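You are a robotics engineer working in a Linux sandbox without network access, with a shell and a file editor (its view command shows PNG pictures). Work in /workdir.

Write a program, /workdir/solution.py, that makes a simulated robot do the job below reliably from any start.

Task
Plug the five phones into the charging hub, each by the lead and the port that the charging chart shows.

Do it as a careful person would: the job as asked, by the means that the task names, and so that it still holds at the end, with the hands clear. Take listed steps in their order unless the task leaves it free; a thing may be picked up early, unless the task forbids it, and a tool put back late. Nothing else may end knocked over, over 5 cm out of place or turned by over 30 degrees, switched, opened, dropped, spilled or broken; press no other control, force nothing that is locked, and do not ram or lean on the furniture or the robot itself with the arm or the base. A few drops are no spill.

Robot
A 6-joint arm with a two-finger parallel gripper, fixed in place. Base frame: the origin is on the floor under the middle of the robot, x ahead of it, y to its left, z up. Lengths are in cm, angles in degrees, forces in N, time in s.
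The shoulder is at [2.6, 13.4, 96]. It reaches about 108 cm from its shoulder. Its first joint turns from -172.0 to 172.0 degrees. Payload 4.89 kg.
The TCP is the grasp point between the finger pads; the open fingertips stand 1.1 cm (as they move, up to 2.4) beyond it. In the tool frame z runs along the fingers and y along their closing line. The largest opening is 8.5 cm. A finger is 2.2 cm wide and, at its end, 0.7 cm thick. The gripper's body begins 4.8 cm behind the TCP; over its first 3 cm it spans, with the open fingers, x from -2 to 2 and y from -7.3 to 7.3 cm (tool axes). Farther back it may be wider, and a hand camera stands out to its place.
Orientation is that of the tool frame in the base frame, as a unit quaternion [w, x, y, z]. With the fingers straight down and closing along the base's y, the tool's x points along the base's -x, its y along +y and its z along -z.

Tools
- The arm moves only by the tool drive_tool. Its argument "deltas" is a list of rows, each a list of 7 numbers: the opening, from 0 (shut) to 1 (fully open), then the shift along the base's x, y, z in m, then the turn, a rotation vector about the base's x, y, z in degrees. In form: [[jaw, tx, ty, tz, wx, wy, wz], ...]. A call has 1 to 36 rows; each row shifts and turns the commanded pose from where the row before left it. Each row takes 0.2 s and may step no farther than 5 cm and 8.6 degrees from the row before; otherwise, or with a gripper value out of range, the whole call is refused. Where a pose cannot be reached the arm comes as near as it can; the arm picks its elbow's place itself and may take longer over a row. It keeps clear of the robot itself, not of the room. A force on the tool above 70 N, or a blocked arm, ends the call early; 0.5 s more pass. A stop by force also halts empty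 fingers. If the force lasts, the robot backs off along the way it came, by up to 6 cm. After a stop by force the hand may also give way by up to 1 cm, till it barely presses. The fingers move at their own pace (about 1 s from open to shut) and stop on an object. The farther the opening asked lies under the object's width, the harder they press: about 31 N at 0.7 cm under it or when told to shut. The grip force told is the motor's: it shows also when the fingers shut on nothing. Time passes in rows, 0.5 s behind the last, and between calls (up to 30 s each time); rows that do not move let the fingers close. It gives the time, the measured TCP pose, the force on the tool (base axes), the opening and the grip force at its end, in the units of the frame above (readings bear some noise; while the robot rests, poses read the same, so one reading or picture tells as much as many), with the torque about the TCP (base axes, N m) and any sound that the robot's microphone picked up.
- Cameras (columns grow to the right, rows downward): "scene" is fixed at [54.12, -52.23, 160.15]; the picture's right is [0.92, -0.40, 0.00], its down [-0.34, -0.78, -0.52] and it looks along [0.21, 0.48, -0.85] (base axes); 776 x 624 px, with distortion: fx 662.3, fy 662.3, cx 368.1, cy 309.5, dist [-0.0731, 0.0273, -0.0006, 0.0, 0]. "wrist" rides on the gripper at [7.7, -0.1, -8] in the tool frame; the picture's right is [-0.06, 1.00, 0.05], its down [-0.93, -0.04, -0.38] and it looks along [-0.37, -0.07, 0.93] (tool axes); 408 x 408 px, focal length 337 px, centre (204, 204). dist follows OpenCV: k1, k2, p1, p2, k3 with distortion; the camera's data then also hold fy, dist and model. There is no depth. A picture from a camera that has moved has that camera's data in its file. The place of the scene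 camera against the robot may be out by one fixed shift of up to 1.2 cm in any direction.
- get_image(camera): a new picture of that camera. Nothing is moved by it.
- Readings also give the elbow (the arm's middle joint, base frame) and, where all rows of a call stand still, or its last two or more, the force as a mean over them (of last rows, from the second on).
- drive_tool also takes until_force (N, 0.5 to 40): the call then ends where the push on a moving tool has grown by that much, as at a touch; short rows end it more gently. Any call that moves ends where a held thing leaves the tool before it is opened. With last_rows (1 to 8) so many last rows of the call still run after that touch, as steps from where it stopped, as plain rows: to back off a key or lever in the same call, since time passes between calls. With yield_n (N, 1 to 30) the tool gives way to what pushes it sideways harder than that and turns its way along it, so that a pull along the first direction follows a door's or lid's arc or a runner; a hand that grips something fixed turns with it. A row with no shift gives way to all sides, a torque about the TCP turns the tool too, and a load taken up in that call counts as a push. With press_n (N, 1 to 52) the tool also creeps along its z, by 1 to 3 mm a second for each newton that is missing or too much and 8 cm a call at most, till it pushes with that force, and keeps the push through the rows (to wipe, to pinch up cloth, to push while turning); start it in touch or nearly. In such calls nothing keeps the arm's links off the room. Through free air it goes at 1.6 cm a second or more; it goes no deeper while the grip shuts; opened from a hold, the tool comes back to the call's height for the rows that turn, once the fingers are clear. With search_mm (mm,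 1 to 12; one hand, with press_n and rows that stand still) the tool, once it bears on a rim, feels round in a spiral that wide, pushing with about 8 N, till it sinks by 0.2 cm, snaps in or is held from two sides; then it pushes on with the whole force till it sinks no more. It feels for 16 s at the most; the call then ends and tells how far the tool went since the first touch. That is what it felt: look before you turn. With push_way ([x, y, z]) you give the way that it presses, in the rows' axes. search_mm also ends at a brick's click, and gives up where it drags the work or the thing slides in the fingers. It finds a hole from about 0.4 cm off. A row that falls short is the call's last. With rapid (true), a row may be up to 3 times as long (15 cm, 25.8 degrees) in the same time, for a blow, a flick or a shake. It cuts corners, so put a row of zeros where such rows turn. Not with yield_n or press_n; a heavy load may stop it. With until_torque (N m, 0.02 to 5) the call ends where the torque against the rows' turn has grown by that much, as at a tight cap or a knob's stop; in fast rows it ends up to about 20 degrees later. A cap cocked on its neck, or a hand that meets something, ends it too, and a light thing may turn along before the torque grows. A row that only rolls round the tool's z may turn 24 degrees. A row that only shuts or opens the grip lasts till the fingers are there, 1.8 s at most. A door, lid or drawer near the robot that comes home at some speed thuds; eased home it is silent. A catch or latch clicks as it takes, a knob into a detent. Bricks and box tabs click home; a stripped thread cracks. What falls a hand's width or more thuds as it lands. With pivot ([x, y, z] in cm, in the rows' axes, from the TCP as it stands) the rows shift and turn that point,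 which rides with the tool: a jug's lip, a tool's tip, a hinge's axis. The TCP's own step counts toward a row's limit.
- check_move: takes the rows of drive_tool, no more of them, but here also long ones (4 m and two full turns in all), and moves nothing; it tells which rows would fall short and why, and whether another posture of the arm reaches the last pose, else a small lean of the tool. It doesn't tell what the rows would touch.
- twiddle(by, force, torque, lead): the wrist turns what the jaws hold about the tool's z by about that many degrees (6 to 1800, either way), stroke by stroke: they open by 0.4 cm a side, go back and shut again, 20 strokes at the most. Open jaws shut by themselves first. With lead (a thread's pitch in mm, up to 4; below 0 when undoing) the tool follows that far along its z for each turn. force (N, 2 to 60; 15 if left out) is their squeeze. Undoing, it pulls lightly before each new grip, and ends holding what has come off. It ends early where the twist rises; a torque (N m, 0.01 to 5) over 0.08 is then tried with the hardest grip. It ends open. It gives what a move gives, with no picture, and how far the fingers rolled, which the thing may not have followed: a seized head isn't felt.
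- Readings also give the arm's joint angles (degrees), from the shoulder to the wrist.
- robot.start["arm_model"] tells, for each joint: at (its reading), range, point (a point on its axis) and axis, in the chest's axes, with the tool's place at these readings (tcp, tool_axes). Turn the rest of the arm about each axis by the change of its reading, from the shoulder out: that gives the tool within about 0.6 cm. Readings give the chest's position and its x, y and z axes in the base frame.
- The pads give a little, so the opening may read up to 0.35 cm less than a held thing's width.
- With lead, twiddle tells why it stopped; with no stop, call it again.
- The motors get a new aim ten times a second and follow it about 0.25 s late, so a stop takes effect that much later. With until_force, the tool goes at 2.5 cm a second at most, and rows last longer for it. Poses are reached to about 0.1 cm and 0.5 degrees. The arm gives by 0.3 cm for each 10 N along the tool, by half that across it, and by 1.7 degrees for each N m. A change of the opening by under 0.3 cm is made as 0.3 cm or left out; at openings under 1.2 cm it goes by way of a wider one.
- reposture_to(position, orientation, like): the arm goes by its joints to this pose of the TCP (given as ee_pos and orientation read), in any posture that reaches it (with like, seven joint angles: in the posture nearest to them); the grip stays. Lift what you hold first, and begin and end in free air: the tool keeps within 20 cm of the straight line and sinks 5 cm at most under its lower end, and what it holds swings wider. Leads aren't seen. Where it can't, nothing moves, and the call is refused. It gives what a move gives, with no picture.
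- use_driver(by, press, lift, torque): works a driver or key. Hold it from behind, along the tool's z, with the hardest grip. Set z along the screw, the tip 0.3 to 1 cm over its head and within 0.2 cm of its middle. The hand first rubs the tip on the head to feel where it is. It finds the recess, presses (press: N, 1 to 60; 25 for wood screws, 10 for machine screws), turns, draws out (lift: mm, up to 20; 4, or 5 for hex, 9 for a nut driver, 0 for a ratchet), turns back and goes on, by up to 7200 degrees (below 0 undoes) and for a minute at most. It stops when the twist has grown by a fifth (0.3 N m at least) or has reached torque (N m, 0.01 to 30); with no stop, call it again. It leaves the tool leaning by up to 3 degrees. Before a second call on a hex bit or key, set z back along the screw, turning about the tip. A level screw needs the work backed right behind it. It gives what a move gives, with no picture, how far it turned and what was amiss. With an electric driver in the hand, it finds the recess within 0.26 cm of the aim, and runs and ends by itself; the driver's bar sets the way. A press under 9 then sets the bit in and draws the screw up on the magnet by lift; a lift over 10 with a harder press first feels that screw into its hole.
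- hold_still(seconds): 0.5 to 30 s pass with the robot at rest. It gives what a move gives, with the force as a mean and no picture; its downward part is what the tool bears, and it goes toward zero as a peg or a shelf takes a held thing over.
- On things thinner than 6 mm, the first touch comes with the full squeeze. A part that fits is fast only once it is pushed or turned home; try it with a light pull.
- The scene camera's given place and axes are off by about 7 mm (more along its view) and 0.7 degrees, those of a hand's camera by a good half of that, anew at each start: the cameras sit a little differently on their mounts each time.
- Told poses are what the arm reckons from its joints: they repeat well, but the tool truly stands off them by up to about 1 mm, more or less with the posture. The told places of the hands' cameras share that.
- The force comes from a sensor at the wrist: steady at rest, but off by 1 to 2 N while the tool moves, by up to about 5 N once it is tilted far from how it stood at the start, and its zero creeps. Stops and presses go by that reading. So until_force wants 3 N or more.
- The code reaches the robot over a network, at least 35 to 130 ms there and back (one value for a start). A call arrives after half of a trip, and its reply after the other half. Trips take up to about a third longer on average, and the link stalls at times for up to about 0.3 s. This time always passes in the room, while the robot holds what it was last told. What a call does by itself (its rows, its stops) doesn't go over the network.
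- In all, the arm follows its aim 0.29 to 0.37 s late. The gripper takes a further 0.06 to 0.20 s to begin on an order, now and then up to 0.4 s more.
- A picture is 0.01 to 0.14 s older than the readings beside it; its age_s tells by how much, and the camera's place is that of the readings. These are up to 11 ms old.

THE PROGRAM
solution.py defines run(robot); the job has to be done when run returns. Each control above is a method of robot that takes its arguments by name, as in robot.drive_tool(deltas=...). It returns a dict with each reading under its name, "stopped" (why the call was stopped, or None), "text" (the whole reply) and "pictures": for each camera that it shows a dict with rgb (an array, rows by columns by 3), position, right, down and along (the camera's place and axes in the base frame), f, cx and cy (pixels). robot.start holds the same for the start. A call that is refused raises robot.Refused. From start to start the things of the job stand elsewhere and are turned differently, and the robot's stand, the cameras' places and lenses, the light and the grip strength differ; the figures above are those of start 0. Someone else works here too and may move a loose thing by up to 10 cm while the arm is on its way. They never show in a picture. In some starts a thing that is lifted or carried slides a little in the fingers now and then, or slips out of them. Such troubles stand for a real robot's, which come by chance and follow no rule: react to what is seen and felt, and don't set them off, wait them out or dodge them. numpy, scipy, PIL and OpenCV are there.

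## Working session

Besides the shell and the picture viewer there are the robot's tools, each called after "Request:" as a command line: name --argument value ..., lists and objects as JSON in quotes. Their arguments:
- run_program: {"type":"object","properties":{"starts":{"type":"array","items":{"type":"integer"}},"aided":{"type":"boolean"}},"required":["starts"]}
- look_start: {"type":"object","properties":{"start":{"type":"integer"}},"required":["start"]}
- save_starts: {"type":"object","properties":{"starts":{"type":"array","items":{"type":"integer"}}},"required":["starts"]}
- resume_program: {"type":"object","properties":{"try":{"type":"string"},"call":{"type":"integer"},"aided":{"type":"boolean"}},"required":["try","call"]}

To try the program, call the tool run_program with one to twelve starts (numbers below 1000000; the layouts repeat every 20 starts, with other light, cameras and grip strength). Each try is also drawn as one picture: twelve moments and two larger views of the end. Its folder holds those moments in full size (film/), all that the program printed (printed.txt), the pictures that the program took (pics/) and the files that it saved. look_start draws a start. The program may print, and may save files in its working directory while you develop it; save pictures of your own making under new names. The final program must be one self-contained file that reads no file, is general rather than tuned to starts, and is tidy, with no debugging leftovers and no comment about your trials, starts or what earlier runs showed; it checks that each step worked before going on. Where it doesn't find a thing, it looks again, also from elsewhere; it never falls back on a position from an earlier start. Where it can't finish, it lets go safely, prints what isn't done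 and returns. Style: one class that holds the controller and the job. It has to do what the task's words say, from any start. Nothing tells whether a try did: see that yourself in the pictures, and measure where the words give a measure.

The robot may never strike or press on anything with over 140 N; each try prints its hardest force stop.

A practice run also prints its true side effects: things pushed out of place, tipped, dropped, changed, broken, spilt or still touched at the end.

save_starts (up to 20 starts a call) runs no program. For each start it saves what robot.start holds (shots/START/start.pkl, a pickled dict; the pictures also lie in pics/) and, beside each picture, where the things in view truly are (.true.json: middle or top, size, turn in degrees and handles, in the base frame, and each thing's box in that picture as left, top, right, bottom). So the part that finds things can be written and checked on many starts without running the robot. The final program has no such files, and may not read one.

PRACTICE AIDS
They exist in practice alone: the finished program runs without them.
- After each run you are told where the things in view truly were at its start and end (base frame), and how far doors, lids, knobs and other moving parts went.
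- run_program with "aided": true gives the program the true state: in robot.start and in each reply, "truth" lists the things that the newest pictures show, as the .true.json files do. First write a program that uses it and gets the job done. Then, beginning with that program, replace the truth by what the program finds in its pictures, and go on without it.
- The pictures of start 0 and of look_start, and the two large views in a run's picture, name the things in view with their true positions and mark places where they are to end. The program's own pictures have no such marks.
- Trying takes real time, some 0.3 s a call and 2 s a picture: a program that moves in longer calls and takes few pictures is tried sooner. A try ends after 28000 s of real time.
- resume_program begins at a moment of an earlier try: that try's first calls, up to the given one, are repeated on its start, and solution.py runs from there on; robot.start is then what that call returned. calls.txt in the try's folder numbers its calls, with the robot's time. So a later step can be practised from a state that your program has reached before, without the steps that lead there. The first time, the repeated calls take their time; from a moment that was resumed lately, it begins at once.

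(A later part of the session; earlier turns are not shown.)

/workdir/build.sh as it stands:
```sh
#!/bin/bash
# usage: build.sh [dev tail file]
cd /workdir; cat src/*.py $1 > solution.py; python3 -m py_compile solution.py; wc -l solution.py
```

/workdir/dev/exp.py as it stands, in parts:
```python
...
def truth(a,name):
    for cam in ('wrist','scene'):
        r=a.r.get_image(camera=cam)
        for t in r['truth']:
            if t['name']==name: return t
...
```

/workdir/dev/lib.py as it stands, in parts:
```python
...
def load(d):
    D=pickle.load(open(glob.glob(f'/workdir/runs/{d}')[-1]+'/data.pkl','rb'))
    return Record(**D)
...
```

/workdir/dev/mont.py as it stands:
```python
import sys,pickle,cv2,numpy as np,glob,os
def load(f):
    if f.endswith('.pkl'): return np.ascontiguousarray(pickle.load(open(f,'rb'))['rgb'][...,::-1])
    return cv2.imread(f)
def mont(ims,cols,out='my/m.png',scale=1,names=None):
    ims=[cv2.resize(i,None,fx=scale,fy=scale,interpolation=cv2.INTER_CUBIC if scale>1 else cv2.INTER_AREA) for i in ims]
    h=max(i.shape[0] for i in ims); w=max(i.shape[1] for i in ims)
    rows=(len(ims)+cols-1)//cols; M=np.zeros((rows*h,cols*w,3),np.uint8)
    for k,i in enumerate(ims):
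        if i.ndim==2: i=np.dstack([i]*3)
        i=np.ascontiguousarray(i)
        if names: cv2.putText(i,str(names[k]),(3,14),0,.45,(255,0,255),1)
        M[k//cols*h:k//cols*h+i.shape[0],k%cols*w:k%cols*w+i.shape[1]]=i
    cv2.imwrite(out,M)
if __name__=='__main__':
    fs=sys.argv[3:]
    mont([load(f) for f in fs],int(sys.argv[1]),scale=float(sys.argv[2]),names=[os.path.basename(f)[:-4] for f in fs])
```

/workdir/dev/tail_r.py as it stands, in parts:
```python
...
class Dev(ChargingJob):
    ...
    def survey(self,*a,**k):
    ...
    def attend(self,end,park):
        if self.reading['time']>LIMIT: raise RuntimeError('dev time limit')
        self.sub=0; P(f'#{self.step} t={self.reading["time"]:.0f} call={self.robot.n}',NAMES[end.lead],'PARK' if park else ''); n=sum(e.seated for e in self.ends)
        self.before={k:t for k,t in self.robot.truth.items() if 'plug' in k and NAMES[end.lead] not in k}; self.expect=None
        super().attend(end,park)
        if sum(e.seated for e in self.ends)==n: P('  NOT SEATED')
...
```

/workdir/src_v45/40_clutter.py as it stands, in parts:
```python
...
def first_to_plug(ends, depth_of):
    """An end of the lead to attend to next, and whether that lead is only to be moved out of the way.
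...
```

```bash
cd /workdir && sed -n '/^#7 /,/^#8 /p' runs/040_start7019/log.txt | cut -c1-200; sed -n '/^#10 /,/^#12 /p' runs/026_start4017/log.txt | cut -c1-200; cat > /tmp/q.py <<'EOF'
import sys; sys.path.insert(0,'/workdir/dev')
from lib import *
D=load('026_start4017'); last=None
for tag,v in D.log:
    if tag in ('survey11','hand101','hand111','survey10'):
        print(tag,v.tcp.round(1),v.truth.get('white phone',{}).get('centre'),v.truth.get('small orange plug',{}).get('centre'))
EOF
python3 /tmp/q.py
```

```text
#7 t=560 call=483 grey 
  71 wide grey plug side -23.5 depth 7.4 yaw -8  
  fit z 0.37 [-7. -3. -1.] sup 0.92 sw -0.03 (array([ 0.  , -0.02, -0.06]), 0, 90) | shift -0.20 skew 0 pitch 0 open 2.50 cost 0.0 
  take wide grey plug True w 1.66 F 34.0 tips 0.11 dtable -0.01
  draw 68 [0.2 0.2 0.  0.4 0.3 0.2 0.3 0.4 0.  0.4 0.4 0.4] False
    held -86.0 [ 0.18  0.03 -2.03] 90 to home [-1.7   0.11  0.05]
      7 [-0.61 -0.01  0.02] [0.3, -0.5, 0.3] None w 1.66
      22 [ 0.04 -0.    0.01] [-0.7, -0.1, 3.4] snap w 1.66
    after -86.0 [ 0.17  0.01 -2.02] 90 to home [ 0.   -0.01  0.05]
  !!DISTURBED small black plug 4.5 93
  laid cost 0.1 bend 90 side -36 depth 26 off [ 3.3 -0.3  0.4] yaw -5 90 h 0.8
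#8 t=659 call=556 grey 
#10 t=869 call=727 orange 
  101 small orange plug side 3.5 depth 26.4 yaw -105  
  fit z 0.38 [-106.   -4.    8.] sup 0.91 sw 0.03 (array([-0.03, -0.07, -0.02]), 0, 90) | shift -0.20 skew 0 pitch 0 open 2.05 cost 0.0 
  take small orange plug True w 1.33 F 29.9 tips 0.08 dtable 0.01
  draw 68 [0.2 0.7 0.1 0.3 0.4 0.7 0.7 0.5 0.5 0.6 0.3 0.2] False
    held -87.0 [ 0.01 -0.04 -2.07] 92 to home [-1.61  0.16  0.23]
      7 [-0.42 -0.02 -0.02] [0.0, -0.4, -2.2] None w 1.33
      13 [ 0.02 -0.04 -0.  ] [-1.0, -0.1, -0.1] snap w 1.33
    after -88.0 [ 0.05 -0.08 -2.17] 92 to home [-0.12 -0.11 -0.07]
  laid cost 0.1 bend -90 side 13 depth 26 off [3.  1.5 0.6] yaw 9 84 h 1.4
#11 t=974 call=802 orange 
  111 wide orange plug side 10.0 depth 24.1 yaw 98  
  fit z 0.59 [101. -10.   1.] sup 0.92 sw -0.01 (array([-0.01,  0.07, -0.  ]), -1, 84) | shift -0.33 skew 0 pitch 0 open 2.50 cost 0.0 
  take wide orange plug True w 1.66 F 29.7 tips 0.11 dtable -0.03
  !!SEAT roll 0 tilt -10 raised 0.02 [ 2.61 10.42  0.25]
    held -87.0 [ 0.33 -0.11 -1.82] 94 to home [-1.65 -0.13 -0.01]
      7 [-0.57 -0.03 -0.1 ] [1.0, -0.9, -0.4] None w 1.7
      22 [ 0.01 -0.02 -0.05] [-1.5, 0.2, -1.9] snap w 1.66
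    after -87.0 [ 0.36 -0.07 -1.9 ] 93 to home [ 0.05 -0.1  -0.11]
  CHECK h0 -0.05/-0.08 p0 0.01/0.11 h1 -0.06/-0.03 p1 0.02/0.08 h2 0.00/-0.07 p2 -0.01/0.24 h3 -0.04/-0.01 p3 0.04/0.08 h4 -0.03/-0.05 p4 None/9.03
survey10 [ 78.8 -26.1 102.8] [99.4, -15.4, 78.3] None
survey10 [ 81.2 -10.4 102.5] None [63.9, 9.6, 74.1]
survey10 [ 80.5   5.2 102.5] None [63.9, 9.6, 74.1]
survey10 [ 79.8  20.7 102.5] None [63.9, 9.6, 74.1]
survey10 [ 76.1  36.2 102.8] None None
hand101 [63.9  9.7 76.2] None [63.9, 9.6, 74.1]
hand101 [63.9  9.7 76.2] None [63.9, 9.6, 74.1]
hand101 [ 88.5 -15.6  80.6] [99.4, -15.4, 78.3] [88.5, -15.6, 78.5]
hand101 [ 90.  -15.7  80.4] [99.4, -15.4, 78.3] [90.0, -15.8, 78.2]
survey11 [ 78.9 -26.1 102.8] None [90.0, -15.8, 78.3]
survey11 [ 81.2 -10.4 102.4] None [90.0, -15.8, 78.3]
survey11 [ 80.5   5.2 102.4] None [90.0, -15.8, 78.3]
survey11 [ 79.8  20.8 102.4] None None
survey11 [ 76.1  36.2 102.8] None None
hand111 [66.  16.  76.2] None None
hand111 [87.2  0.2 79.6] [90.1, -15.8, 77.5] None
hand111 [88.9  0.2 79.6] [90.1, -15.8, 77.5] None
```

```bash
cd /workdir && cat > dev/b4.py <<'EOF'
def body(j):
    n=sum(e.seated for e in j.ends)
    for k in range(6):
        j.survey(); e,p=first_to_plug(j.ends,j.depth_of)
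        if not e or sum(e.seated for e in j.ends)>n: break
        j.attend(e,p)
EOF
cd dev && python3 mkresume.py b4.py 040_start7023:12 023_start4012:12 026_start4014:4 && cd .. && ./build.sh dev/tail_r.py
```

```text
040_start7023 call 800
023_start4012 call 836
026_start4014 call 340
1657 solution.py
```

Request:
resume_program --try "026_start4014" --call 340 --aided true

```text
start 4014: the program ran to its end; ended at 569 s after 123 calls; force stops 0; side effects: none; picture: runs/046_start4014/film.png
truly, at the start (base frame, cm): red lead middle [54.1, -6.6, 72.9]; wide red plug middle [66.7, -10.5, 73.0], turned -140.0 degrees; small red plug middle [60.2, -19.1, 73.0], turned -110.0 degrees; green lead middle [61.7, 1.5, 72.8]; wide green plug middle [75.7, -0.3, 73.0], turned -126.0 degrees; small green plug middle [70.0, 0.4, 73.0], turned -48.0 degrees; grey lead middle [45.3, -28.5, 72.7]; wide grey plug middle [55.8, -23.7, 73.0], turned -129.0 degrees; small grey plug middle [58.8, -35.0, 73.0], turned -99.0 degrees; black lead middle [60.5, -34.2, 72.8]; wide black plug middle [71.6, -27.0, 73.0], turned -71.0 degrees; small black plug middle [73.6, -33.2, 73.0], turned -71.0 degrees; orange lead middle [50.2, 2.6, 72.9]; wide orange plug middle [62.4, 11.0, 73.0], turned -50.0 degrees; small orange plug middle [61.9, 1.9, 73.0], turned -76.0 degrees; charger middle [55.0, -64.3, 73.3], turned -104.0 degrees
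truly, at the end (base frame, cm): red lead middle [54.0, -6.7, 72.8]; small red plug middle [60.2, -19.1, 73.0], turned -111.0 degrees; green lead middle [65.5, 1.9, 74.6]; small green plug middle [77.3, 11.1, 77.1], turned 89.0 degrees; grey lead middle [45.3, -28.5, 72.7]; wide grey plug middle [55.8, -23.7, 73.0], turned -129.0 degrees; small grey plug middle [58.8, -35.0, 73.0], turned -99.0 degrees; black lead middle [60.5, -34.2, 72.8]; wide black plug middle [71.6, -27.0, 73.0], turned -71.0 degrees; small black plug middle [73.6, -33.2, 73.0], turned -71.0 degrees; orange lead middle [52.8, -1.1, 73.1]; small orange plug middle [49.9, -22.7, 73.3], turned 169.0 degrees; blue phone middle [84.2, -44.5, 77.1], turned -93.0 degrees; white phone middle [84.6, -35.4, 77.1], turned -93.0 degrees; charger middle [55.0, -64.3, 73.3], turned -104.0 degrees; boxed phone middle [71.0, -68.4, 73.5], turned -22.0 degrees
```

Request:
resume_program --try "040_start7023" --call 800 --aided true

```text
start 7023: the program ran to its end; ended at 1258 s after 198 calls; force stops 0; side effects: none; picture: runs/047_start7023/film.png
truly, at the start (base frame, cm): red lead middle [47.6, 1.3, 72.5]; wide red plug middle [60.3, 6.0, 72.8], turned -101.0 degrees; small red plug middle [59.7, -0.5, 72.7], turned -80.0 degrees; green lead middle [52.1, 19.8, 72.7]; wide green plug middle [66.7, 18.4, 72.8], turned -124.0 degrees; small green plug middle [60.6, 11.6, 72.7], turned -108.0 degrees; grey lead middle [56.5, -17.6, 72.7]; wide grey plug middle [69.4, -20.4, 72.8], turned -111.0 degrees; small grey plug middle [66.4, -25.9, 72.7], turned -117.0 degrees; black lead middle [57.8, -14.4, 72.7]; wide black plug middle [69.0, -7.0, 72.8], turned -69.0 degrees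; small black plug middle [70.7, -13.4, 72.7], turned -72.0 degrees; orange lead middle [52.9, 23.9, 72.6]; wide orange plug middle [62.4, 32.1, 72.8], turned -24.0 degrees; small orange plug middle [63.0, 25.4, 72.7], turned -113.0 degrees; yellow phone middle [78.3, 20.2, 76.8], turned -85.0 degrees
truly, at the end (base frame, cm): red lead middle [59.2, 1.3, 73.8]; wide red plug middle [69.8, 12.6, 76.5], turned -85.0 degrees; small red plug middle [71.3, -8.3, 76.8], turned -86.0 degrees; green lead middle [58.0, 19.2, 75.8]; wide green plug middle [70.1, 9.1, 76.5], turned -86.0 degrees; small green plug middle [68.4, 28.5, 76.8], turned 95.0 degrees; grey lead middle [62.2, -11.1, 74.2]; wide grey plug middle [70.3, 5.6, 76.5], turned -85.0 degrees; small grey plug middle [72.8, -26.4, 76.8], turned -86.0 degrees; black lead middle [58.4, 9.0, 75.6]; wide black plug middle [70.6, 2.1, 76.5], turned -85.0 degrees; small black plug middle [69.1, 19.5, 76.8], turned -85.0 degrees; orange lead middle [59.4, -9.7, 74.2]; wide orange plug middle [70.9, -1.4, 76.5], turned -84.0 degrees; small orange plug middle [72.0, -17.3, 76.8], turned -86.0 degrees; blue phone middle [82.0, -25.6, 76.8], turned -85.0 degrees
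```

Request:
resume_program --try "023_start4012" --call 836 --aided true

```text
start 4012: the program ran to its end; ended at 1534 s after 377 calls; force stops 0; side effects: none; picture: runs/048_start4012/film.png
truly, at the start (base frame, cm): red lead middle [62.2, 11.8, 73.3]; wide red plug middle [74.7, 9.2, 73.3], turned -153.0 degrees; small red plug middle [72.0, 7.5, 73.3], turned -89.0 degrees; green lead middle [61.4, 19.9, 73.2]; wide green plug middle [75.3, 26.7, 73.3], turned -77.0 degrees; small green plug middle [71.7, 18.5, 73.3], turned -75.0 degrees; grey lead middle [74.1, -16.4, 73.1]; wide grey plug middle [85.6, -20.4, 73.3], turned -149.0 degrees; small grey plug middle [84.4, -24.0, 73.3], turned -105.0 degrees; black lead middle [73.8, -5.4, 73.1]; wide black plug middle [84.6, -7.3, 73.3], turned -145.0 degrees; small black plug middle [85.9, -12.2, 73.3], turned -110.0 degrees; orange lead middle [65.8, 34.2, 73.1]; wide orange plug middle [76.5, 36.5, 73.3], turned -102.0 degrees; small orange plug middle [79.8, 34.2, 73.3], turned -73.0 degrees
truly, at the end (base frame, cm): red lead middle [73.8, 6.4, 74.4]; wide red plug middle [83.3, 19.7, 77.1], turned -83.0 degrees; small red plug middle [86.4, -1.8, 77.0], turned -83.0 degrees; green lead middle [66.0, 21.4, 75.2]; wide green plug middle [83.6, 16.3, 77.1], turned 93.0 degrees; small green plug middle [56.9, 31.5, 73.6], turned -15.0 degrees; grey lead middle [77.4, -4.3, 75.3]; wide grey plug middle [84.1, 12.7, 77.1], turned -83.0 degrees; small grey plug middle [88.4, -18.4, 77.1], turned -84.0 degrees; black lead middle [72.5, 23.9, 74.4]; wide black plug middle [84.5, 9.2, 77.1], turned -83.0 degrees; small black plug middle [70.3, 37.4, 73.6], turned -80.0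 degrees; orange lead middle [74.6, -4.9, 74.7]; wide orange plug middle [84.9, 5.7, 77.1], turned -83.0 degrees; small orange plug middle [87.5, -10.1, 77.0], turned -83.0 degrees; yellow phone middle [76.5, 31.1, 73.5], turned -143.0 degrees
```

```bash
cd /workdir && for r in runs/04[678]_*; do echo $r; grep -v '^      .*None w' $r/log.txt | cut -c1-170; done
```

```text
runs/046_start4014
t 431.9 origin [ 77.85 -11.99  76.77] yaw -2.67 sides [7, -14, 4, 23, 0, -32, -4, 14, -7, -23]
#1 t=442 call=15 green 
  11 wide green plug side -1.6 depth 17.0 yaw -112  
  fit z 0.85 [-115.   -0.   13.] sup 0.74 sw -0.07 (array([ 0.06, -0.04, -0.03]), -179, 90) | shift -0.20 skew 0 pitch 0 open 2.50 cost 0.0 
  take wide green plug True w 0.88 F 42.2 tips 0.09 dtable -0.03
  !!TOPPLE h 90.0 2.7
  MOVE False 52 [57.38, -12.15, 76.09] [1.9, 1.2, 3.0] None row 4: the force on the tool changed by as much as was asked; th
  NOT SEATED
#2 t=507 call=70 green 
  21 wide green plug side -4.3 depth 19.0 yaw -98  
  fit z 0.63 [-94.   9.  -1.] sup 0.86 sw -0.04 (array([-0.01,  0.02,  0.02]), 180, 100) | shift -0.20 skew 0 pitch 5 open 2.50 cost 0.2 
  take wide green plug True w 1.68 F 43.5 tips 0.19 dtable -0.01
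  !!SEAT roll 0 tilt 8 raised 0.08 [-2.65 -2.64 -0.15]
    held 87.0 [ 0.22 -0.03 -1.98] 92 to home [-1.64 -0.05  0.03]
      22 [-0.05 -0.03 -0.07] [-1.5, 0.5, -1.3] snap w 1.68
    after 87.0 [ 0.25  0.05 -2.  ] 92 to home [-0.05  0.03 -0.07]
runs/047_start7023
t 1020.3 origin [71.64  5.71 76.51] yaw 4.66 sides [7, -14, 4, 23, 0, -32, -4, 14, -7, -23]
#1 t=1030 call=15 black 
  11 small black plug side 26.5 depth 23.1 yaw 68  
  fit z 0.78 [74.  2.  2.] sup 0.82 sw -0.04 (array([ 0.02,  0.25, -0.  ]), 1, 90) | shift -0.20 skew 0 pitch 0 open 2.05 cost 0.0 
  take small black plug True w 0.8 F 31.1 tips 0.13 dtable 0.01
  !!TOPPLE h -90.0 1.4
  NOT SEATED
#2 t=1097 call=72 black 
  21 small black plug side 26.4 depth 22.7 yaw 68  
  fit z 0.72 [71.  3. -4.] sup 0.70 sw -0.05 (array([-0.01,  0.27,  0.05]), 2, 90) | shift -0.20 skew 0 pitch 0 open 2.05 cost 0.0 
  take small black plug True w 0.8 F 30.6 tips 0.11 dtable 0.01
  fit z 0.71 [71.  3. -4.] sup 0.70 sw -0.05 (array([0.19, 0.27, 0.05]), 92, 91) | shift -0.20 skew -180 pitch 0 open 2.05 cost 4.0 LOOSE
  take small black plug True w 0.8 F 30.8 tips 0.11 dtable 0.00
  !!TOPPLE h 90.0 1.3
  NOT SEATED
#3 t=1192 call=141 black 
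  31 small black plug side -32.2 depth 23.0 yaw -120  
  fit z 0.57 [-117.   -1.  -20.] sup 0.87 sw -0.01 (array([-0.04, -0.07,  0.01]), 0, 90) | shift -0.20 skew 0 pitch 0 open 2.05 cost 0.0 
  take small black plug True w 1.48 F 31.0 tips 0.10 dtable 0.02
  !!SEAT roll -18 tilt -0 raised 0.11 [ 4.66 -0.29 18.18]
    held -86.0 [ 0.08 -0.05 -1.92] 90 to home [-1.67 -0.02  0.01]
      13 [-0.02 -0.    0.02] [0.0, 1.4, -1.5] snap w 1.48
    after -85.0 [ 0.08 -0.05 -1.94] 90 to home [-0.17 -0.04  0.01]
runs/048_start4012
t 1030.6 origin [85.42 12.85 77.13] yaw 6.82 sides [7, -15, 4, 23, 0, -31, -4, 14, -7, -23]
#1 t=1041 call=15 green 
  11 small green plug side 26.5 depth 25.1 yaw 75  
  fit z 0.86 [ 78. -10.  -3.] sup 0.84 sw -0.06 (array([ 0.13,  0.11, -0.03]), 170, 81) | shift -0.32 skew 0 pitch 0 open 2.05 cost 0.0 
  take small green plug True w 0.77 F 33.5 tips 0.09 dtable 0.03
  !!TOPPLE h -90.0 1.9
  NOT SEATED
#2 t=1111 call=72 green 
  21 small green plug side 26.3 depth 24.0 yaw 75  
  fit z 0.87 [ 83. -15. -10.] sup 0.91 sw -0.05 (array([0.05, 0.11, 0.01]), 173, 77) | shift -0.39 skew 0 pitch 0 open 2.05 cost 0.0 
  take small green plug True w 1.4 F 33.8 tips 0.02 dtable 0.02
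  fit z 0.85 [ 83. -15. -10.] sup 0.91 sw -0.05 (array([0.05, 0.11, 0.01]), 170, 78) | shift -0.01 skew -180 pitch 0 open 2.05 cost 4.0 LOOSE
  take small green plug True w 1.36 F 33.0 tips 0.12 dtable -0.04
  !!TOPPLE h 34 2.1
  NOT SEATED
#3 t=1216 call=147 green 
  31 small green plug side -25.8 depth 28.3 yaw -135  
  fit z 0.88 [-140.  -14.   21.] sup 0.90 sw -0.08 (array([-0.02, -0.1 , -0.  ]), 165, 78) | shift -0.36 skew 0 pitch 0 open 2.05 cost 0.0 
  take small green plug True w 1.4 F 33.6 tips 0.10 dtable 0.00
  !!TOPPLE h -42 1.8
  NOT SEATED
#4 t=1295 call=205 green 
  41 small green plug side 20.5 depth 24.7 yaw 45  
  fit z 0.76 [ 48.   1. -14.] sup 0.85 sw -0.09 (array([0.12, 0.12, 0.08]), 0, 90) | shift -0.20 skew 0 pitch 0 open 2.05 cost 0.0 
  take small green plug True w 0.77 F 33.5 tips 0.02 dtable 0.03
  !!TOPPLE h -90.0 1.4
  MOVE False 244 [58.2, 35.79, 76.46] [-1.5, -0.2, 3.2] None row 18: the force on the tool changed by as much as was asked; t
  NOT SEATED
#5 t=1368 call=262 green 
  51 small green plug side 25.6 depth 23.5 yaw 60  
  fit z 0.68 [ 63.   4. -16.] sup 0.83 sw -0.09 (array([0.06, 0.16, 0.03]), -1, 90) | shift -0.20 skew 0 pitch 0 open 2.05 cost 0.0 
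  take small green plug True w 0.77 F 33.5 tips 0.14 dtable -0.02
  fit z 0.70 [ 63.   4. -16.] sup 0.83 sw -0.09 (array([ 0.06,  0.16, -0.07]), 132, 89) | shift -0.20 skew 180 pitch 0 open 2.05 cost 4.0 LOOSE
  take small green plug True w 0.77 F 33.8 tips 0.09 dtable 0.01
  !!TOPPLE h 90.0 1.8
  NOT SEATED
#6 t=1470 call=335 green 
  61 small green plug side -24.6 depth 26.8 yaw -142  
  fit z 0.78 [-141.   -8.    7.] sup 0.94 sw -0.06 (array([ 0.02, -0.11,  0.02]), 4, 83) | shift -0.25 skew 0 pitch 0 open 2.05 cost 0.0 
  take small green plug True w 1.4 F 33.5 tips 0.09 dtable -0.01
  !!TOPPLE h 36 1.4
  MOVE False 374 [58.13, 31.03, 76.44] [0.0, -0.9, 3.0] None row 10: the force on the tool changed by as much as was asked; t
  NOT SEATED
```

```bash
cd /workdir && cp -r src src_v49 && ./build.sh && awk 'length>120' solution.py; python3 -m pyflakes solution.py 2>&1 | head
```

```text
1530 solution.py
python3.13: No module named pyflakes
```

Request:
run_program --starts '[8000,8001,8002,8003,8004,8005,8006,8007,8008,8009,8011,8012]'

```text
start 8000: the program ran to its end; ended at 927 s after 794 calls; force stops 0; side effects: none; picture: runs/049_start8000/film.png
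truly, at the start (base frame, cm): red lead middle [71.3, -3.7, 72.8]; wide red plug middle [86.7, -1.5, 73.0], turned -112.0 degrees; small red plug middle [80.0, -8.6, 73.0], turned -75.0 degrees; green lead middle [74.2, 9.9, 73.0]; wide green plug middle [83.9, 13.0, 73.0], turned -100.0 degrees; small green plug middle [87.7, 12.3, 73.0], turned -60.0 degrees; grey lead middle [63.8, -34.5, 72.8]; wide grey plug middle [73.3, -29.1, 73.0], turned -95.0 degrees; small grey plug middle [78.3, -34.3, 73.0], turned -90.0 degrees; black lead middle [66.2, -17.5, 72.8]; wide black plug middle [79.9, -16.4, 73.0], turned -119.0 degrees; small black plug middle [75.6, -27.3, 73.0], turned -94.0 degrees; orange lead middle [64.8, 10.4, 72.8]; wide orange plug middle [79.1, 17.2, 73.0], turned -80.0 degrees; small orange plug middle [73.5, 11.5, 73.0], turned -70.0 degrees
truly, at the end (base frame, cm): red lead middle [77.2, -8.7, 74.0]; wide red plug middle [88.5, 2.2, 76.8], turned -89.0 degrees; small red plug middle [88.4, -19.0, 76.9], turned -91.0 degrees; green lead middle [79.1, 9.8, 75.9]; wide green plug middle [88.5, -1.3, 76.8], turned -91.0 degrees; small green plug middle [88.9, 18.1, 77.0], turned 89.0 degrees; grey lead middle [79.0, -20.4, 74.5]; wide grey plug middle [88.5, -4.8, 76.8], turned -90.0 degrees; small grey plug middle [88.2, -36.6, 77.0], turned -91.0 degrees; black lead middle [79.9, 3.3, 74.3]; wide black plug middle [88.4, -8.3, 76.8], turned -90.0 degrees; small black plug middle [88.8, 9.3, 77.0], turned -91.0 degrees; orange lead middle [76.3, -19.7, 74.3]; wide orange plug middle [88.4, -11.8, 76.7], turned -90.0 degrees; small orange plug middle [88.3, -27.8, 76.9], turned -91.0 degrees; purple phone middle [97.4, -19.1, 77.0],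 turned -91.0 degrees

start 8001: the program ran to its end; ended at 1239 s after 942 calls; force stops 0; side effects: none; picture: runs/049_start8001/film.png
truly, at the start (base frame, cm): red lead middle [52.6, -23.9, 73.2]; wide red plug middle [61.3, -16.6, 73.5], turned -59.0 degrees; small red plug middle [65.2, -17.7, 73.4], turned -56.0 degrees; green lead middle [59.2, -0.1, 73.2]; wide green plug middle [73.2, 0.3, 73.5], turned -73.0 degrees; small green plug middle [69.5, -5.1, 73.4], turned -116.0 degrees; grey lead middle [53.4, -37.0, 73.2]; wide grey plug middle [65.7, -35.3, 73.5], turned -78.0 degrees; small grey plug middle [64.8, -43.3, 73.4], turned -133.0 degrees; black lead middle [51.8, -33.6, 73.3]; wide black plug middle [60.0, -27.6, 73.5], turned -95.0 degrees; small black plug middle [64.6, -27.5, 73.4], turned -50.0 degrees; orange lead middle [49.5, 12.1, 73.2]; wide orange plug middle [64.2, 18.3, 73.5], turned -72.0 degrees; small orange plug middle [59.3, 5.4, 73.4], turned -90.0 degrees; charger middle [45.2, -55.9, 75.7], turned -12.0 degrees
truly, at the end (base frame, cm): red lead middle [61.3, -14.6, 74.8]; wide red plug middle [73.6, -5.0, 77.2], turned -95.0 degrees; small red plug middle [72.0, -26.2, 77.3], turned -97.0 degrees; green lead middle [65.0, -0.3, 74.9]; wide green plug middle [73.3, -8.5, 77.2], turned -94.0 degrees; small green plug middle [75.1, 10.7, 77.4], turned -96.0 degrees; grey lead middle [62.2, -27.1, 75.1]; wide grey plug middle [73.0, -12.0, 77.2], turned -93.0 degrees; small grey plug middle [70.5, -43.6, 77.4], turned -95.0 degrees; black lead middle [62.8, -4.6, 76.5]; wide black plug middle [72.7, -15.5, 77.2], turned -95.0 degrees; small black plug middle [74.4, 2.1, 77.4], turned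 85.0 degrees; orange lead middle [59.9, -26.1, 74.7]; wide orange plug middle [72.4, -18.9, 77.1], turned -95.0 degrees; small orange plug middle [71.2, -34.9, 77.3], turned -95.0 degrees; purple phone middle [80.9, -27.0, 77.4], turned -95.0 degrees

start 8002: the program ran to its end; ended at 1187 s after 908 calls; force stops 0; side effects: none; picture: runs/049_start8002/film.png
truly, at the start (base frame, cm): red lead middle [64.9, -14.4, 73.4]; wide red plug middle [77.8, -11.6, 73.6], turned -92.0 degrees; small red plug middle [77.5, -18.2, 73.6], turned -92.0 degrees; green lead middle [58.2, -12.2, 73.5]; wide green plug middle [65.5, -0.7, 73.6], turned -68.0 degrees; small green plug middle [65.8, -5.1, 73.6], turned -6.0 degrees; grey lead middle [61.5, -32.4, 73.4]; wide grey plug middle [74.9, -26.1, 73.6], turned -86.0 degrees; small grey plug middle [73.3, -37.1, 73.6], turned -78.0 degrees; black lead middle [55.8, -23.0, 73.4]; wide black plug middle [67.5, -16.7, 73.6], turned -82.0 degrees; small black plug middle [67.7, -20.8, 73.6], turned -52.0 degrees; orange lead middle [66.9, 14.8, 73.4]; wide orange plug middle [80.7, 8.9, 73.6], turned -115.0 degrees; small orange plug middle [70.9, 3.3, 73.6], turned -144.0 degrees
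truly, at the end (base frame, cm): red lead middle [70.6, -14.8, 74.6]; wide red plug middle [82.0, -4.2, 77.3], turned -89.0 degrees; small red plug middle [82.1, -25.0, 77.6], turned -92.0 degrees; green lead middle [72.9, -1.1, 74.9]; wide green plug middle [82.0, -7.7, 77.3], turned -89.0 degrees; small green plug middle [81.6, 11.9, 77.7], turned -89.0 degrees; grey lead middle [73.0, -27.2, 74.9]; wide grey plug middle [82.1, -11.2, 77.3], turned -89.0 degrees; small grey plug middle [82.3, -43.2, 77.7], turned -89.0 degrees; black lead middle [71.6, -6.3, 75.4]; wide black plug middle [82.0, -14.6, 77.4], turned -91.0 degrees; small black plug middle [81.7, 2.8, 77.7], turned -89.0 degrees; orange lead middle [70.3, -25.3, 74.9]; wide orange plug middle [82.2, -18.2, 77.3], turned -89.0 degrees; small orange plug middle [82.2, -34.2, 77.7], turned -89.0 degrees; purple phone middle [91.4, -24.9, 77.7], turned -89.0 degrees

start 8003: the program ran to its end; ended at 1059 s after 846 calls; force stops 0; side effects: none; picture: runs/049_start8003/film.png
truly, at the start (base frame, cm): red lead middle [47.6, 1.3, 72.5]; wide red plug middle [60.3, 6.0, 72.8], turned -101.0 degrees; small red plug middle [59.7, -0.5, 72.7], turned -80.0 degrees; green lead middle [52.1, 19.8, 72.7]; wide green plug middle [66.7, 18.4, 72.8], turned -124.0 degrees; small green plug middle [60.6, 11.6, 72.7], turned -108.0 degrees; grey lead middle [56.5, -17.6, 72.7]; wide grey plug middle [69.4, -20.4, 72.8], turned -111.0 degrees; small grey plug middle [66.4, -25.9, 72.7], turned -117.0 degrees; black lead middle [57.8, -14.4, 72.7]; wide black plug middle [69.0, -7.0, 72.8], turned -69.0 degrees; small black plug middle [70.7, -13.4, 72.7], turned -72.0 degrees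; orange lead middle [52.9, 23.9, 72.6]; wide orange plug middle [62.4, 32.1, 72.8], turned -24.0 degrees; small orange plug middle [63.0, 25.4, 72.7], turned -113.0 degrees; pink phone middle [77.6, 29.3, 76.8], turned -85.0 degrees
truly, at the end (base frame, cm): red lead middle [59.2, 1.1, 73.9]; wide red plug middle [69.8, 12.5, 76.5], turned -85.0 degrees; small red plug middle [71.3, -8.4, 76.8], turned -85.0 degrees; green lead middle [58.3, 18.4, 75.7]; wide green plug middle [70.1, 9.1, 76.5], turned -86.0 degrees; small green plug middle [68.4, 28.5, 76.8], turned 95.0 degrees; grey lead middle [62.2, -11.1, 74.2]; wide grey plug middle [70.3, 5.6, 76.5], turned -85.0 degrees; small grey plug middle [72.8, -26.3, 76.8], turned -86.0 degrees; black lead middle [60.3, 6.5, 74.5]; wide black plug middle [70.6, 2.1, 76.5], turned -85.0 degrees; small black plug middle [69.1, 19.5, 76.8], turned -86.0 degrees; orange lead middle [59.4, -9.6, 74.3]; wide orange plug middle [70.9, -1.4, 76.5], turned -85.0 degrees; small orange plug middle [72.1, -17.4, 76.8], turned -86.0 degrees; yellow phone middle [78.3, 20.2, 76.8], turned -85.0 degrees

start 8004: the program ran to its end; ended at 1140 s after 919 calls; force stops 0; side effects: none; picture: runs/049_start8004/film.png
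truly, at the start (base frame, cm): red lead middle [71.8, 12.8, 73.4]; wide red plug middle [80.7, 12.8, 73.7], turned -128.0 degrees; small red plug middle [86.3, 11.3, 73.6], turned -85.0 degrees; green lead middle [70.1, 29.5, 73.6]; wide green plug middle [82.8, 28.3, 73.7], turned -109.0 degrees; small green plug middle [80.5, 22.1, 73.6], turned -109.0 degrees; grey lead middle [73.1, -30.0, 73.4]; wide grey plug middle [77.6, -23.8, 73.7], turned -92.0 degrees; small grey plug middle [83.5, -19.9, 73.6], turned -25.0 degrees; black lead middle [70.3, -8.9, 73.4]; wide black plug middle [83.5, -2.0, 73.7], turned -38.0 degrees; small black plug middle [80.4, -15.1, 73.6], turned -86.0 degrees; orange lead middle [61.3, 25.8, 73.4]; wide orange plug middle [73.3, 31.4, 73.7], turned -79.0 degrees; small orange plug middle [74.3, 24.9, 73.6], turned -79.0 degrees
truly, at the end (base frame, cm): red lead middle [77.6, 7.0, 74.6]; wide red plug middle [87.6, 18.6, 77.4], turned -83.0 degrees; small red plug middle [90.2, -2.5, 77.5], turned -85.0 degrees; green lead middle [76.0, 25.6, 76.2]; wide green plug middle [88.0, 15.1, 77.4], turned -84.0 degrees; small green plug middle [86.1, 34.4, 77.6], turned 97.0 degrees; grey lead middle [81.0, -4.7, 75.1]; wide grey plug middle [88.4, 11.6, 77.4], turned -83.0 degrees; small grey plug middle [92.1, -19.9, 77.6], turned -84.0 degrees; black lead middle [77.5, 18.3, 75.2]; wide black plug middle [88.8, 8.1, 77.5], turned -84.0 degrees; small black plug middle [87.0, 25.7, 77.7], turned -85.0 degrees; orange lead middle [78.2, -3.9, 75.0]; wide orange plug middle [89.2, 4.6, 77.4], turned -83.0 degrees; small orange plug middle [91.1, -11.2, 77.6], turned -84.0 degrees; yellow phone middle [96.0, 26.7, 77.6], turned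 -84.0 degrees

start 8005: the program ran to its end; ended at 1189 s after 892 calls; force stops 0; side effects: none; picture: runs/049_start8005/film.png
truly, at the start (base frame, cm): red lead middle [68.1, 1.0, 73.5]; wide red plug middle [81.0, -0.6, 73.8], turned -114.0 degrees; small red plug middle [78.6, -6.1, 73.7], turned -98.0 degrees; green lead middle [71.0, 6.7, 73.7]; wide green plug middle [79.4, 10.2, 73.8], turned -100.0 degrees; small green plug middle [85.1, 11.1, 73.7], turned -67.0 degrees; grey lead middle [55.1, -21.7, 73.5]; wide grey plug middle [69.8, -21.8, 73.8], turned -125.0 degrees; small grey plug middle [62.9, -30.5, 73.7], turned -94.0 degrees; black lead middle [65.5, -14.2, 73.5]; wide black plug middle [77.4, -15.8, 73.8], turned -103.0 degrees; small black plug middle [78.1, -17.9, 73.7], turned -103.0 degrees; orange lead middle [73.7, 14.4, 73.7]; wide orange plug middle [80.4, 25.6, 73.8], turned -41.0 degrees; small orange plug middle [87.3, 18.0, 73.7], turned -66.0 degrees; yellow phone middle [95.6, 14.7, 77.5], turned -93.0 degrees
truly, at the end (base frame, cm): red lead middle [74.3, -2.7, 74.9]; wide red plug middle [86.0, 8.0, 77.5], turned -93.0 degrees; small red plug middle [85.4, -13.7, 77.5], turned -94.0 degrees; green lead middle [80.5, 16.2, 75.6]; wide green plug middle [85.8, 4.5, 77.5], turned -94.0 degrees; small green plug middle [87.5, 23.6, 77.5], turned 87.0 degrees; grey lead middle [75.4, -14.5, 75.5]; wide grey plug middle [85.6, 1.0, 77.5], turned -93.0 degrees; small grey plug middle [84.4, -30.4, 77.5], turned -93.0 degrees; black lead middle [76.7, 3.8, 75.3]; wide black plug middle [85.4, -2.5, 77.5], turned -93.0 degrees; small black plug middle [87.0, 15.2, 77.5], turned -93.0 degrees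; orange lead middle [73.3, -12.6, 74.8]; wide orange plug middle [85.2, -6.0, 77.5], turned -93.0 degrees; small orange plug middle [84.8, -22.0, 77.4], turned -94.0 degrees; yellow phone middle [95.6, 14.7, 77.5], turned -93.0 degrees

start 8006: the program ran to its end; ended at 1357 s after 1110 calls; force stops 0; side effects: none; picture: runs/049_start8006/film.png
truly, at the start (base frame, cm): red lead middle [66.3, -16.0, 73.7]; wide red plug middle [77.8, -9.4, 73.9], turned -74.0 degrees; small red plug middle [79.2, -15.8, 73.8], turned -74.0 degrees; green lead middle [68.3, -4.8, 73.6]; wide green plug middle [78.0, -1.8, 73.9], turned -111.0 degrees; small green plug middle [82.8, -7.0, 73.8], turned -99.0 degrees; grey lead middle [63.6, -39.9, 73.6]; wide grey plug middle [77.4, -36.1, 73.9], turned -102.0 degrees; small grey plug middle [74.0, -48.6, 73.8], turned -87.0 degrees; black lead middle [58.1, -23.6, 73.7]; wide black plug middle [71.0, -22.1, 73.9], turned -98.0 degrees; small black plug middle [70.4, -28.5, 73.8], turned -98.0 degrees; orange lead middle [66.9, 13.8, 73.6]; wide orange plug middle [77.1, 20.2, 73.9], turned -92.0 degrees; small orange plug middle [80.8, 11.7, 73.8], turned -100.0 degrees
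truly, at the end (base frame, cm): red lead middle [73.9, -14.3, 74.9]; wide red plug middle [85.9, -4.3, 77.6], turned -94.0 degrees; small red plug middle [84.5, -25.9, 77.6], turned -96.0 degrees; green lead middle [76.4, 2.9, 76.1]; wide green plug middle [85.6, -7.7, 77.6], turned -96.0 degrees; small green plug middle [87.9, 11.2, 77.5], turned -94.0 degrees; grey lead middle [74.7, -25.6, 75.4]; wide grey plug middle [85.2, -11.3, 77.6], turned -95.0 degrees; small grey plug middle [83.0, -42.5, 77.5], turned -96.0 degrees; black lead middle [75.6, -6.4, 75.0]; wide black plug middle [84.9, -14.8, 77.6], turned -95.0 degrees; small black plug middle [87.2, 3.0, 77.6], turned -96.0 degrees; orange lead middle [72.3, -24.7, 75.3]; wide orange plug middle [84.6, -18.3, 77.6], turned -95.0 degrees; small orange plug middle [83.7, -34.2, 77.6], turned -95.0 degrees; yellow phone middle [95.7, 2.2, 77.6], turned -95.0 degrees

start 8007: the program ran to its end; ended at 1175 s after 901 calls; force stops 0; side effects: none; picture: runs/049_start8007/film.png
truly, at the start (base frame, cm): red lead middle [60.9, -2.8, 73.1]; wide red plug middle [75.6, -0.4, 73.3], turned -92.0 degrees; small red plug middle [70.5, -3.1, 73.3], turned -63.0 degrees; green lead middle [55.3, 10.8, 73.3]; wide green plug middle [69.8, 12.9, 73.3], turned -85.0 degrees; small green plug middle [64.5, 2.4, 73.3], turned -115.0 degrees; grey lead middle [62.4, -30.2, 73.1]; wide grey plug middle [74.9, -25.2, 73.3], turned -84.0 degrees; small grey plug middle [75.1, -32.5, 73.3], turned -76.0 degrees; black lead middle [54.5, -19.2, 73.2]; wide black plug middle [66.0, -16.1, 73.3], turned -43.0 degrees; small black plug middle [64.6, -13.0, 73.3], turned -34.0 degrees; orange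 lead middle [61.8, 19.1, 73.4]; wide orange plug middle [68.0, 22.7, 73.3], turned -134.0 degrees; small orange plug middle [73.9, 26.0, 73.4], turned -90.0 degrees; yellow phone middle [88.9, 11.2, 77.2], turned -96.0 degrees
truly, at the end (base frame, cm): red lead middle [66.7, -4.6, 74.3]; wide red plug middle [79.1, 5.1, 77.1], turned -95.0 degrees; small red plug middle [77.1, -16.2, 77.1], turned -96.0 degrees; green lead middle [68.4, 11.7, 74.7]; wide green plug middle [78.7, 1.6, 77.1], turned 84.0 degrees; small green plug middle [81.1, 20.7, 77.1], turned 84.0 degrees; grey lead middle [67.3, -16.5, 74.8]; wide grey plug middle [78.3, -1.9, 77.1], turned -96.0 degrees; small grey plug middle [75.2, -33.3, 77.2], turned -97.0 degrees; black lead middle [69.5, 6.6, 76.5]; wide black plug middle [77.9, -5.3, 77.2], turned -96.0 degrees; small black plug middle [80.2, 12.2, 77.2], turned 84.0 degrees; orange lead middle [65.0, -17.7, 74.7]; wide orange plug middle [77.4, -8.8, 77.1], turned -96.0 degrees; small orange plug middle [76.1, -24.7, 77.1], turned -98.0 degrees; yellow phone middle [89.0, 11.2, 77.2], turned -96.0 degrees

start 8008: the program ran to its end; ended at 1049 s after 800 calls; force stops 0; side effects: none; picture: runs/049_start8008/film.png
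truly, at the start (base frame, cm): red lead middle [53.6, -8.4, 73.8]; wide red plug middle [67.0, -6.0, 73.9], turned -56.0 degrees; small red plug middle [64.8, -10.3, 73.8], turned -82.0 degrees; green lead middle [52.1, -3.0, 73.7]; wide green plug middle [58.8, 5.8, 73.9], turned -34.0 degrees; small green plug middle [66.1, -1.0, 73.8], turned -106.0 degrees; grey lead middle [49.1, -35.0, 73.7]; wide grey plug middle [64.0, -35.9, 73.9], turned -124.0 degrees; small grey plug middle [57.1, -40.1, 73.8], turned -66.0 degrees; black lead middle [51.8, -21.7, 73.7]; wide black plug middle [61.6, -20.0, 73.9], turned -116.0 degrees; small black plug middle [66.1, -21.2, 73.8], turned -80.0 degrees; orange lead middle [50.2, 18.0, 73.7]; wide orange plug middle [62.3, 17.7, 73.9], turned -48.0 degrees; small orange plug middle [60.7, 12.5, 73.8], turned -109.0 degrees; purple phone middle [81.9, -20.1, 77.9], turned -92.0 degrees
truly, at the end (base frame, cm): red lead middle [61.7, -8.5, 75.2]; wide red plug middle [73.4, 1.2, 77.7], turned -91.0 degrees; small red plug middle [72.8, -19.8, 77.9], turned -93.0 degrees; green lead middle [61.9, 8.1, 76.4]; wide green plug middle [73.3, -2.2, 77.7], turned -92.0 degrees; small green plug middle [73.9, 17.2, 77.9], turned 89.0 degrees; grey lead middle [63.2, -21.4, 75.9]; wide grey plug middle [73.2, -5.8, 77.6], turned -91.0 degrees; small grey plug middle [72.3, -37.6, 77.9], turned -92.0 degrees; black lead middle [64.6, -1.3, 75.0]; wide black plug middle [73.1, -9.2, 77.6], turned -91.0 degrees; small black plug middle [73.6, 8.3, 77.9], turned -92.0 degrees; orange lead middle [60.9, -19.4, 75.1]; wide orange plug middle [73.0, -12.8, 77.6], turned -91.0 degrees; small orange plug middle [72.5, -28.7, 77.9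], turned -92.0 degrees; yellow phone middle [82.8, 8.0, 77.9], turned -92.0 degrees

start 8009: the program ran to its end; ended at 990 s after 724 calls; force stops 0; side effects: none; picture: runs/049_start8009/film.png
truly, at the start (base frame, cm): red lead middle [53.5, -15.5, 73.3]; wide red plug middle [61.7, -5.1, 73.4], turned -53.0 degrees; small red plug middle [65.5, -10.4, 73.4], turned -53.0 degrees; green lead middle [45.7, 6.5, 73.2]; wide green plug middle [56.7, 7.5, 73.4], turned -143.0 degrees; small green plug middle [57.3, -3.1, 73.4], turned -117.0 degrees; grey lead middle [59.3, -27.7, 73.2]; wide grey plug middle [72.5, -33.8, 73.4], turned -135.0 degrees; small grey plug middle [66.6, -36.1, 73.4], turned -118.0 degrees; black lead middle [51.5, -18.6, 73.5]; wide black plug middle [63.1, -17.4, 73.5], turned -96.0 degrees; small black plug middle [64.7, -23.6, 73.4], turned -108.0 degrees; orange lead middle [52.6, 18.0, 73.2]; wide orange plug middle [66.0, 20.3, 73.4], turned -57.0 degrees; small orange plug middle [62.5, 10.6, 73.4], turned -96.0 degrees; pink phone middle [81.8, 17.0, 77.3], turned -88.0 degrees
truly, at the end (base frame, cm): red lead middle [62.5, -10.3, 74.6]; wide red plug middle [73.3, 0.8, 77.2], turned -87.0 degrees; small red plug middle [74.4, -20.4, 77.3], turned -88.0 degrees; green lead middle [62.7, 6.4, 76.2]; wide green plug middle [73.5, -2.7, 77.1], turned -88.0 degrees; small green plug middle [72.9, 16.7, 77.3], turned 92.0 degrees; grey lead middle [64.8, -22.6, 75.3]; wide grey plug middle [73.6, -6.2, 77.2], turned -88.0 degrees; small grey plug middle [75.2, -37.8, 77.3], turned -88.0 degrees; black lead middle [62.8, 0.7, 75.4]; wide black plug middle [73.8, -9.7, 77.2], turned -87.0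 degrees; small black plug middle [73.3, 8.0, 77.3], turned -87.0 degrees; orange lead middle [62.3, -21.2, 74.8]; wide orange plug middle [73.8, -13.2, 77.1], turned -85.0 degrees; small orange plug middle [74.8, -29.1, 77.3], turned -88.0 degrees; yellow phone middle [82.2, 8.3, 77.3], turned -88.0 degrees

start 8011: the program ran to its end; ended at 947 s after 791 calls; force stops 0; side effects: none; picture: runs/049_start8011/film.png
truly, at the start (base frame, cm): red lead middle [65.6, -8.6, 73.5]; wide red plug middle [77.1, -1.9, 73.6], turned -76.0 degrees; small red plug middle [78.6, -8.4, 73.5], turned -74.0 degrees; green lead middle [64.3, 22.6, 73.3]; wide green plug middle [78.3, 20.6, 73.6], turned -97.0 degrees; small green plug middle [74.1, 16.6, 73.5], turned -100.0 degrees; grey lead middle [69.6, -36.3, 73.3]; wide grey plug middle [78.7, -28.0, 73.6], turned -110.0 degrees; small grey plug middle [84.4, -40.2, 73.5], turned -80.0 degrees; black lead middle [61.0, -9.1, 73.5]; wide black plug middle [72.9, -14.9, 73.7], turned -130.0 degrees; small black plug middle [68.4, -19.8, 73.5], turned -128.0 degrees; orange lead middle [71.0, 37.9, 73.3]; wide orange plug middle [84.1, 31.3, 73.6], turned -165.0 degrees; small orange plug middle [73.6, 26.6, 73.5], turned -169.0 degrees
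truly, at the end (base frame, cm): red lead middle [71.6, -3.9, 74.7]; wide red plug middle [82.9, 6.5, 77.3], turned -89.0 degrees; small red plug middle [83.1, -14.5, 77.6], turned -89.0 degrees; green lead middle [73.9, 13.1, 76.5]; wide green plug middle [83.0, 3.0, 77.3], turned -89.0 degrees; small green plug middle [82.6, 22.5, 77.6], turned 91.0 degrees; grey lead middle [73.7, -16.7, 75.2]; wide grey plug middle [83.0, -0.6, 77.3], turned -89.0 degrees; small grey plug middle [83.3, -32.6, 77.6], turned -89.0 degrees; black lead middle [73.3, 2.2, 74.8]; wide black plug middle [83.1, -4.0, 77.3], turned -89.0 degrees; small black plug middle [82.7, 13.4, 77.6], turned -89.0 degrees; orange lead middle [71.4, -17.7, 75.0]; wide orange plug middle [83.1, -7.5, 77.3], turned -89.0 degrees; small orange plug middle [83.2, -23.5, 77.6], turned -90.0 degrees; purple phone middle [92.4, -14.3, 77.6], turned -89.0 degrees

start 8012: the program ran to its end; ended at 1422 s after 1097 calls; force stops 0; side effects: none; picture: runs/049_start8012/film.png
truly, at the start (base frame, cm): red lead middle [62.2, 11.8, 73.3]; wide red plug middle [74.7, 9.2, 73.3], turned -153.0 degrees; small red plug middle [72.0, 7.5, 73.3], turned -89.0 degrees; green lead middle [61.4, 19.9, 73.2]; wide green plug middle [75.3, 26.7, 73.3], turned -77.0 degrees; small green plug middle [71.7, 18.5, 73.3], turned -75.0 degrees; grey lead middle [74.1, -16.4, 73.1]; wide grey plug middle [85.6, -20.4, 73.3], turned -149.0 degrees; small grey plug middle [84.4, -24.0, 73.3], turned -105.0 degrees; black lead middle [73.8, -5.4, 73.1]; wide black plug middle [84.6, -7.3, 73.3], turned -145.0 degrees; small black plug middle [85.9, -12.2, 73.3], turned -110.0 degrees; orange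 lead middle [65.8, 34.2, 73.1]; wide orange plug middle [76.5, 36.5, 73.3], turned -102.0 degrees; small orange plug middle [79.8, 34.2, 73.3], turned -73.0 degrees
truly, at the end (base frame, cm): red lead middle [73.7, 6.6, 74.4]; wide red plug middle [83.3, 19.7, 77.1], turned -83.0 degrees; small red plug middle [86.4, -1.8, 77.0], turned -83.0 degrees; green lead middle [74.9, 26.3, 75.0]; wide green plug middle [83.7, 16.2, 77.1], turned -84.0 degrees; small green plug middle [82.0, 35.3, 77.1], turned -83.0 degrees; grey lead middle [76.9, -4.1, 74.8]; wide grey plug middle [84.1, 12.7, 77.1], turned -83.0 degrees; small grey plug middle [88.4, -18.4, 77.0], turned -84.0 degrees; black lead middle [74.2, 14.6, 74.4]; wide black plug middle [84.5, 9.2, 77.1], turned -83.0 degrees; small black plug middle [82.9, 27.0, 77.0], turned -84.0 degrees; orange lead middle [74.2, -3.2, 74.7]; wide orange plug middle [84.9, 5.7, 77.0], turned -82.0 degrees; small orange plug middle [87.4, -10.1, 77.0], turned -83.0 degrees; yellow phone middle [91.5, 28.0, 77.1], turned -83.0 degrees
```

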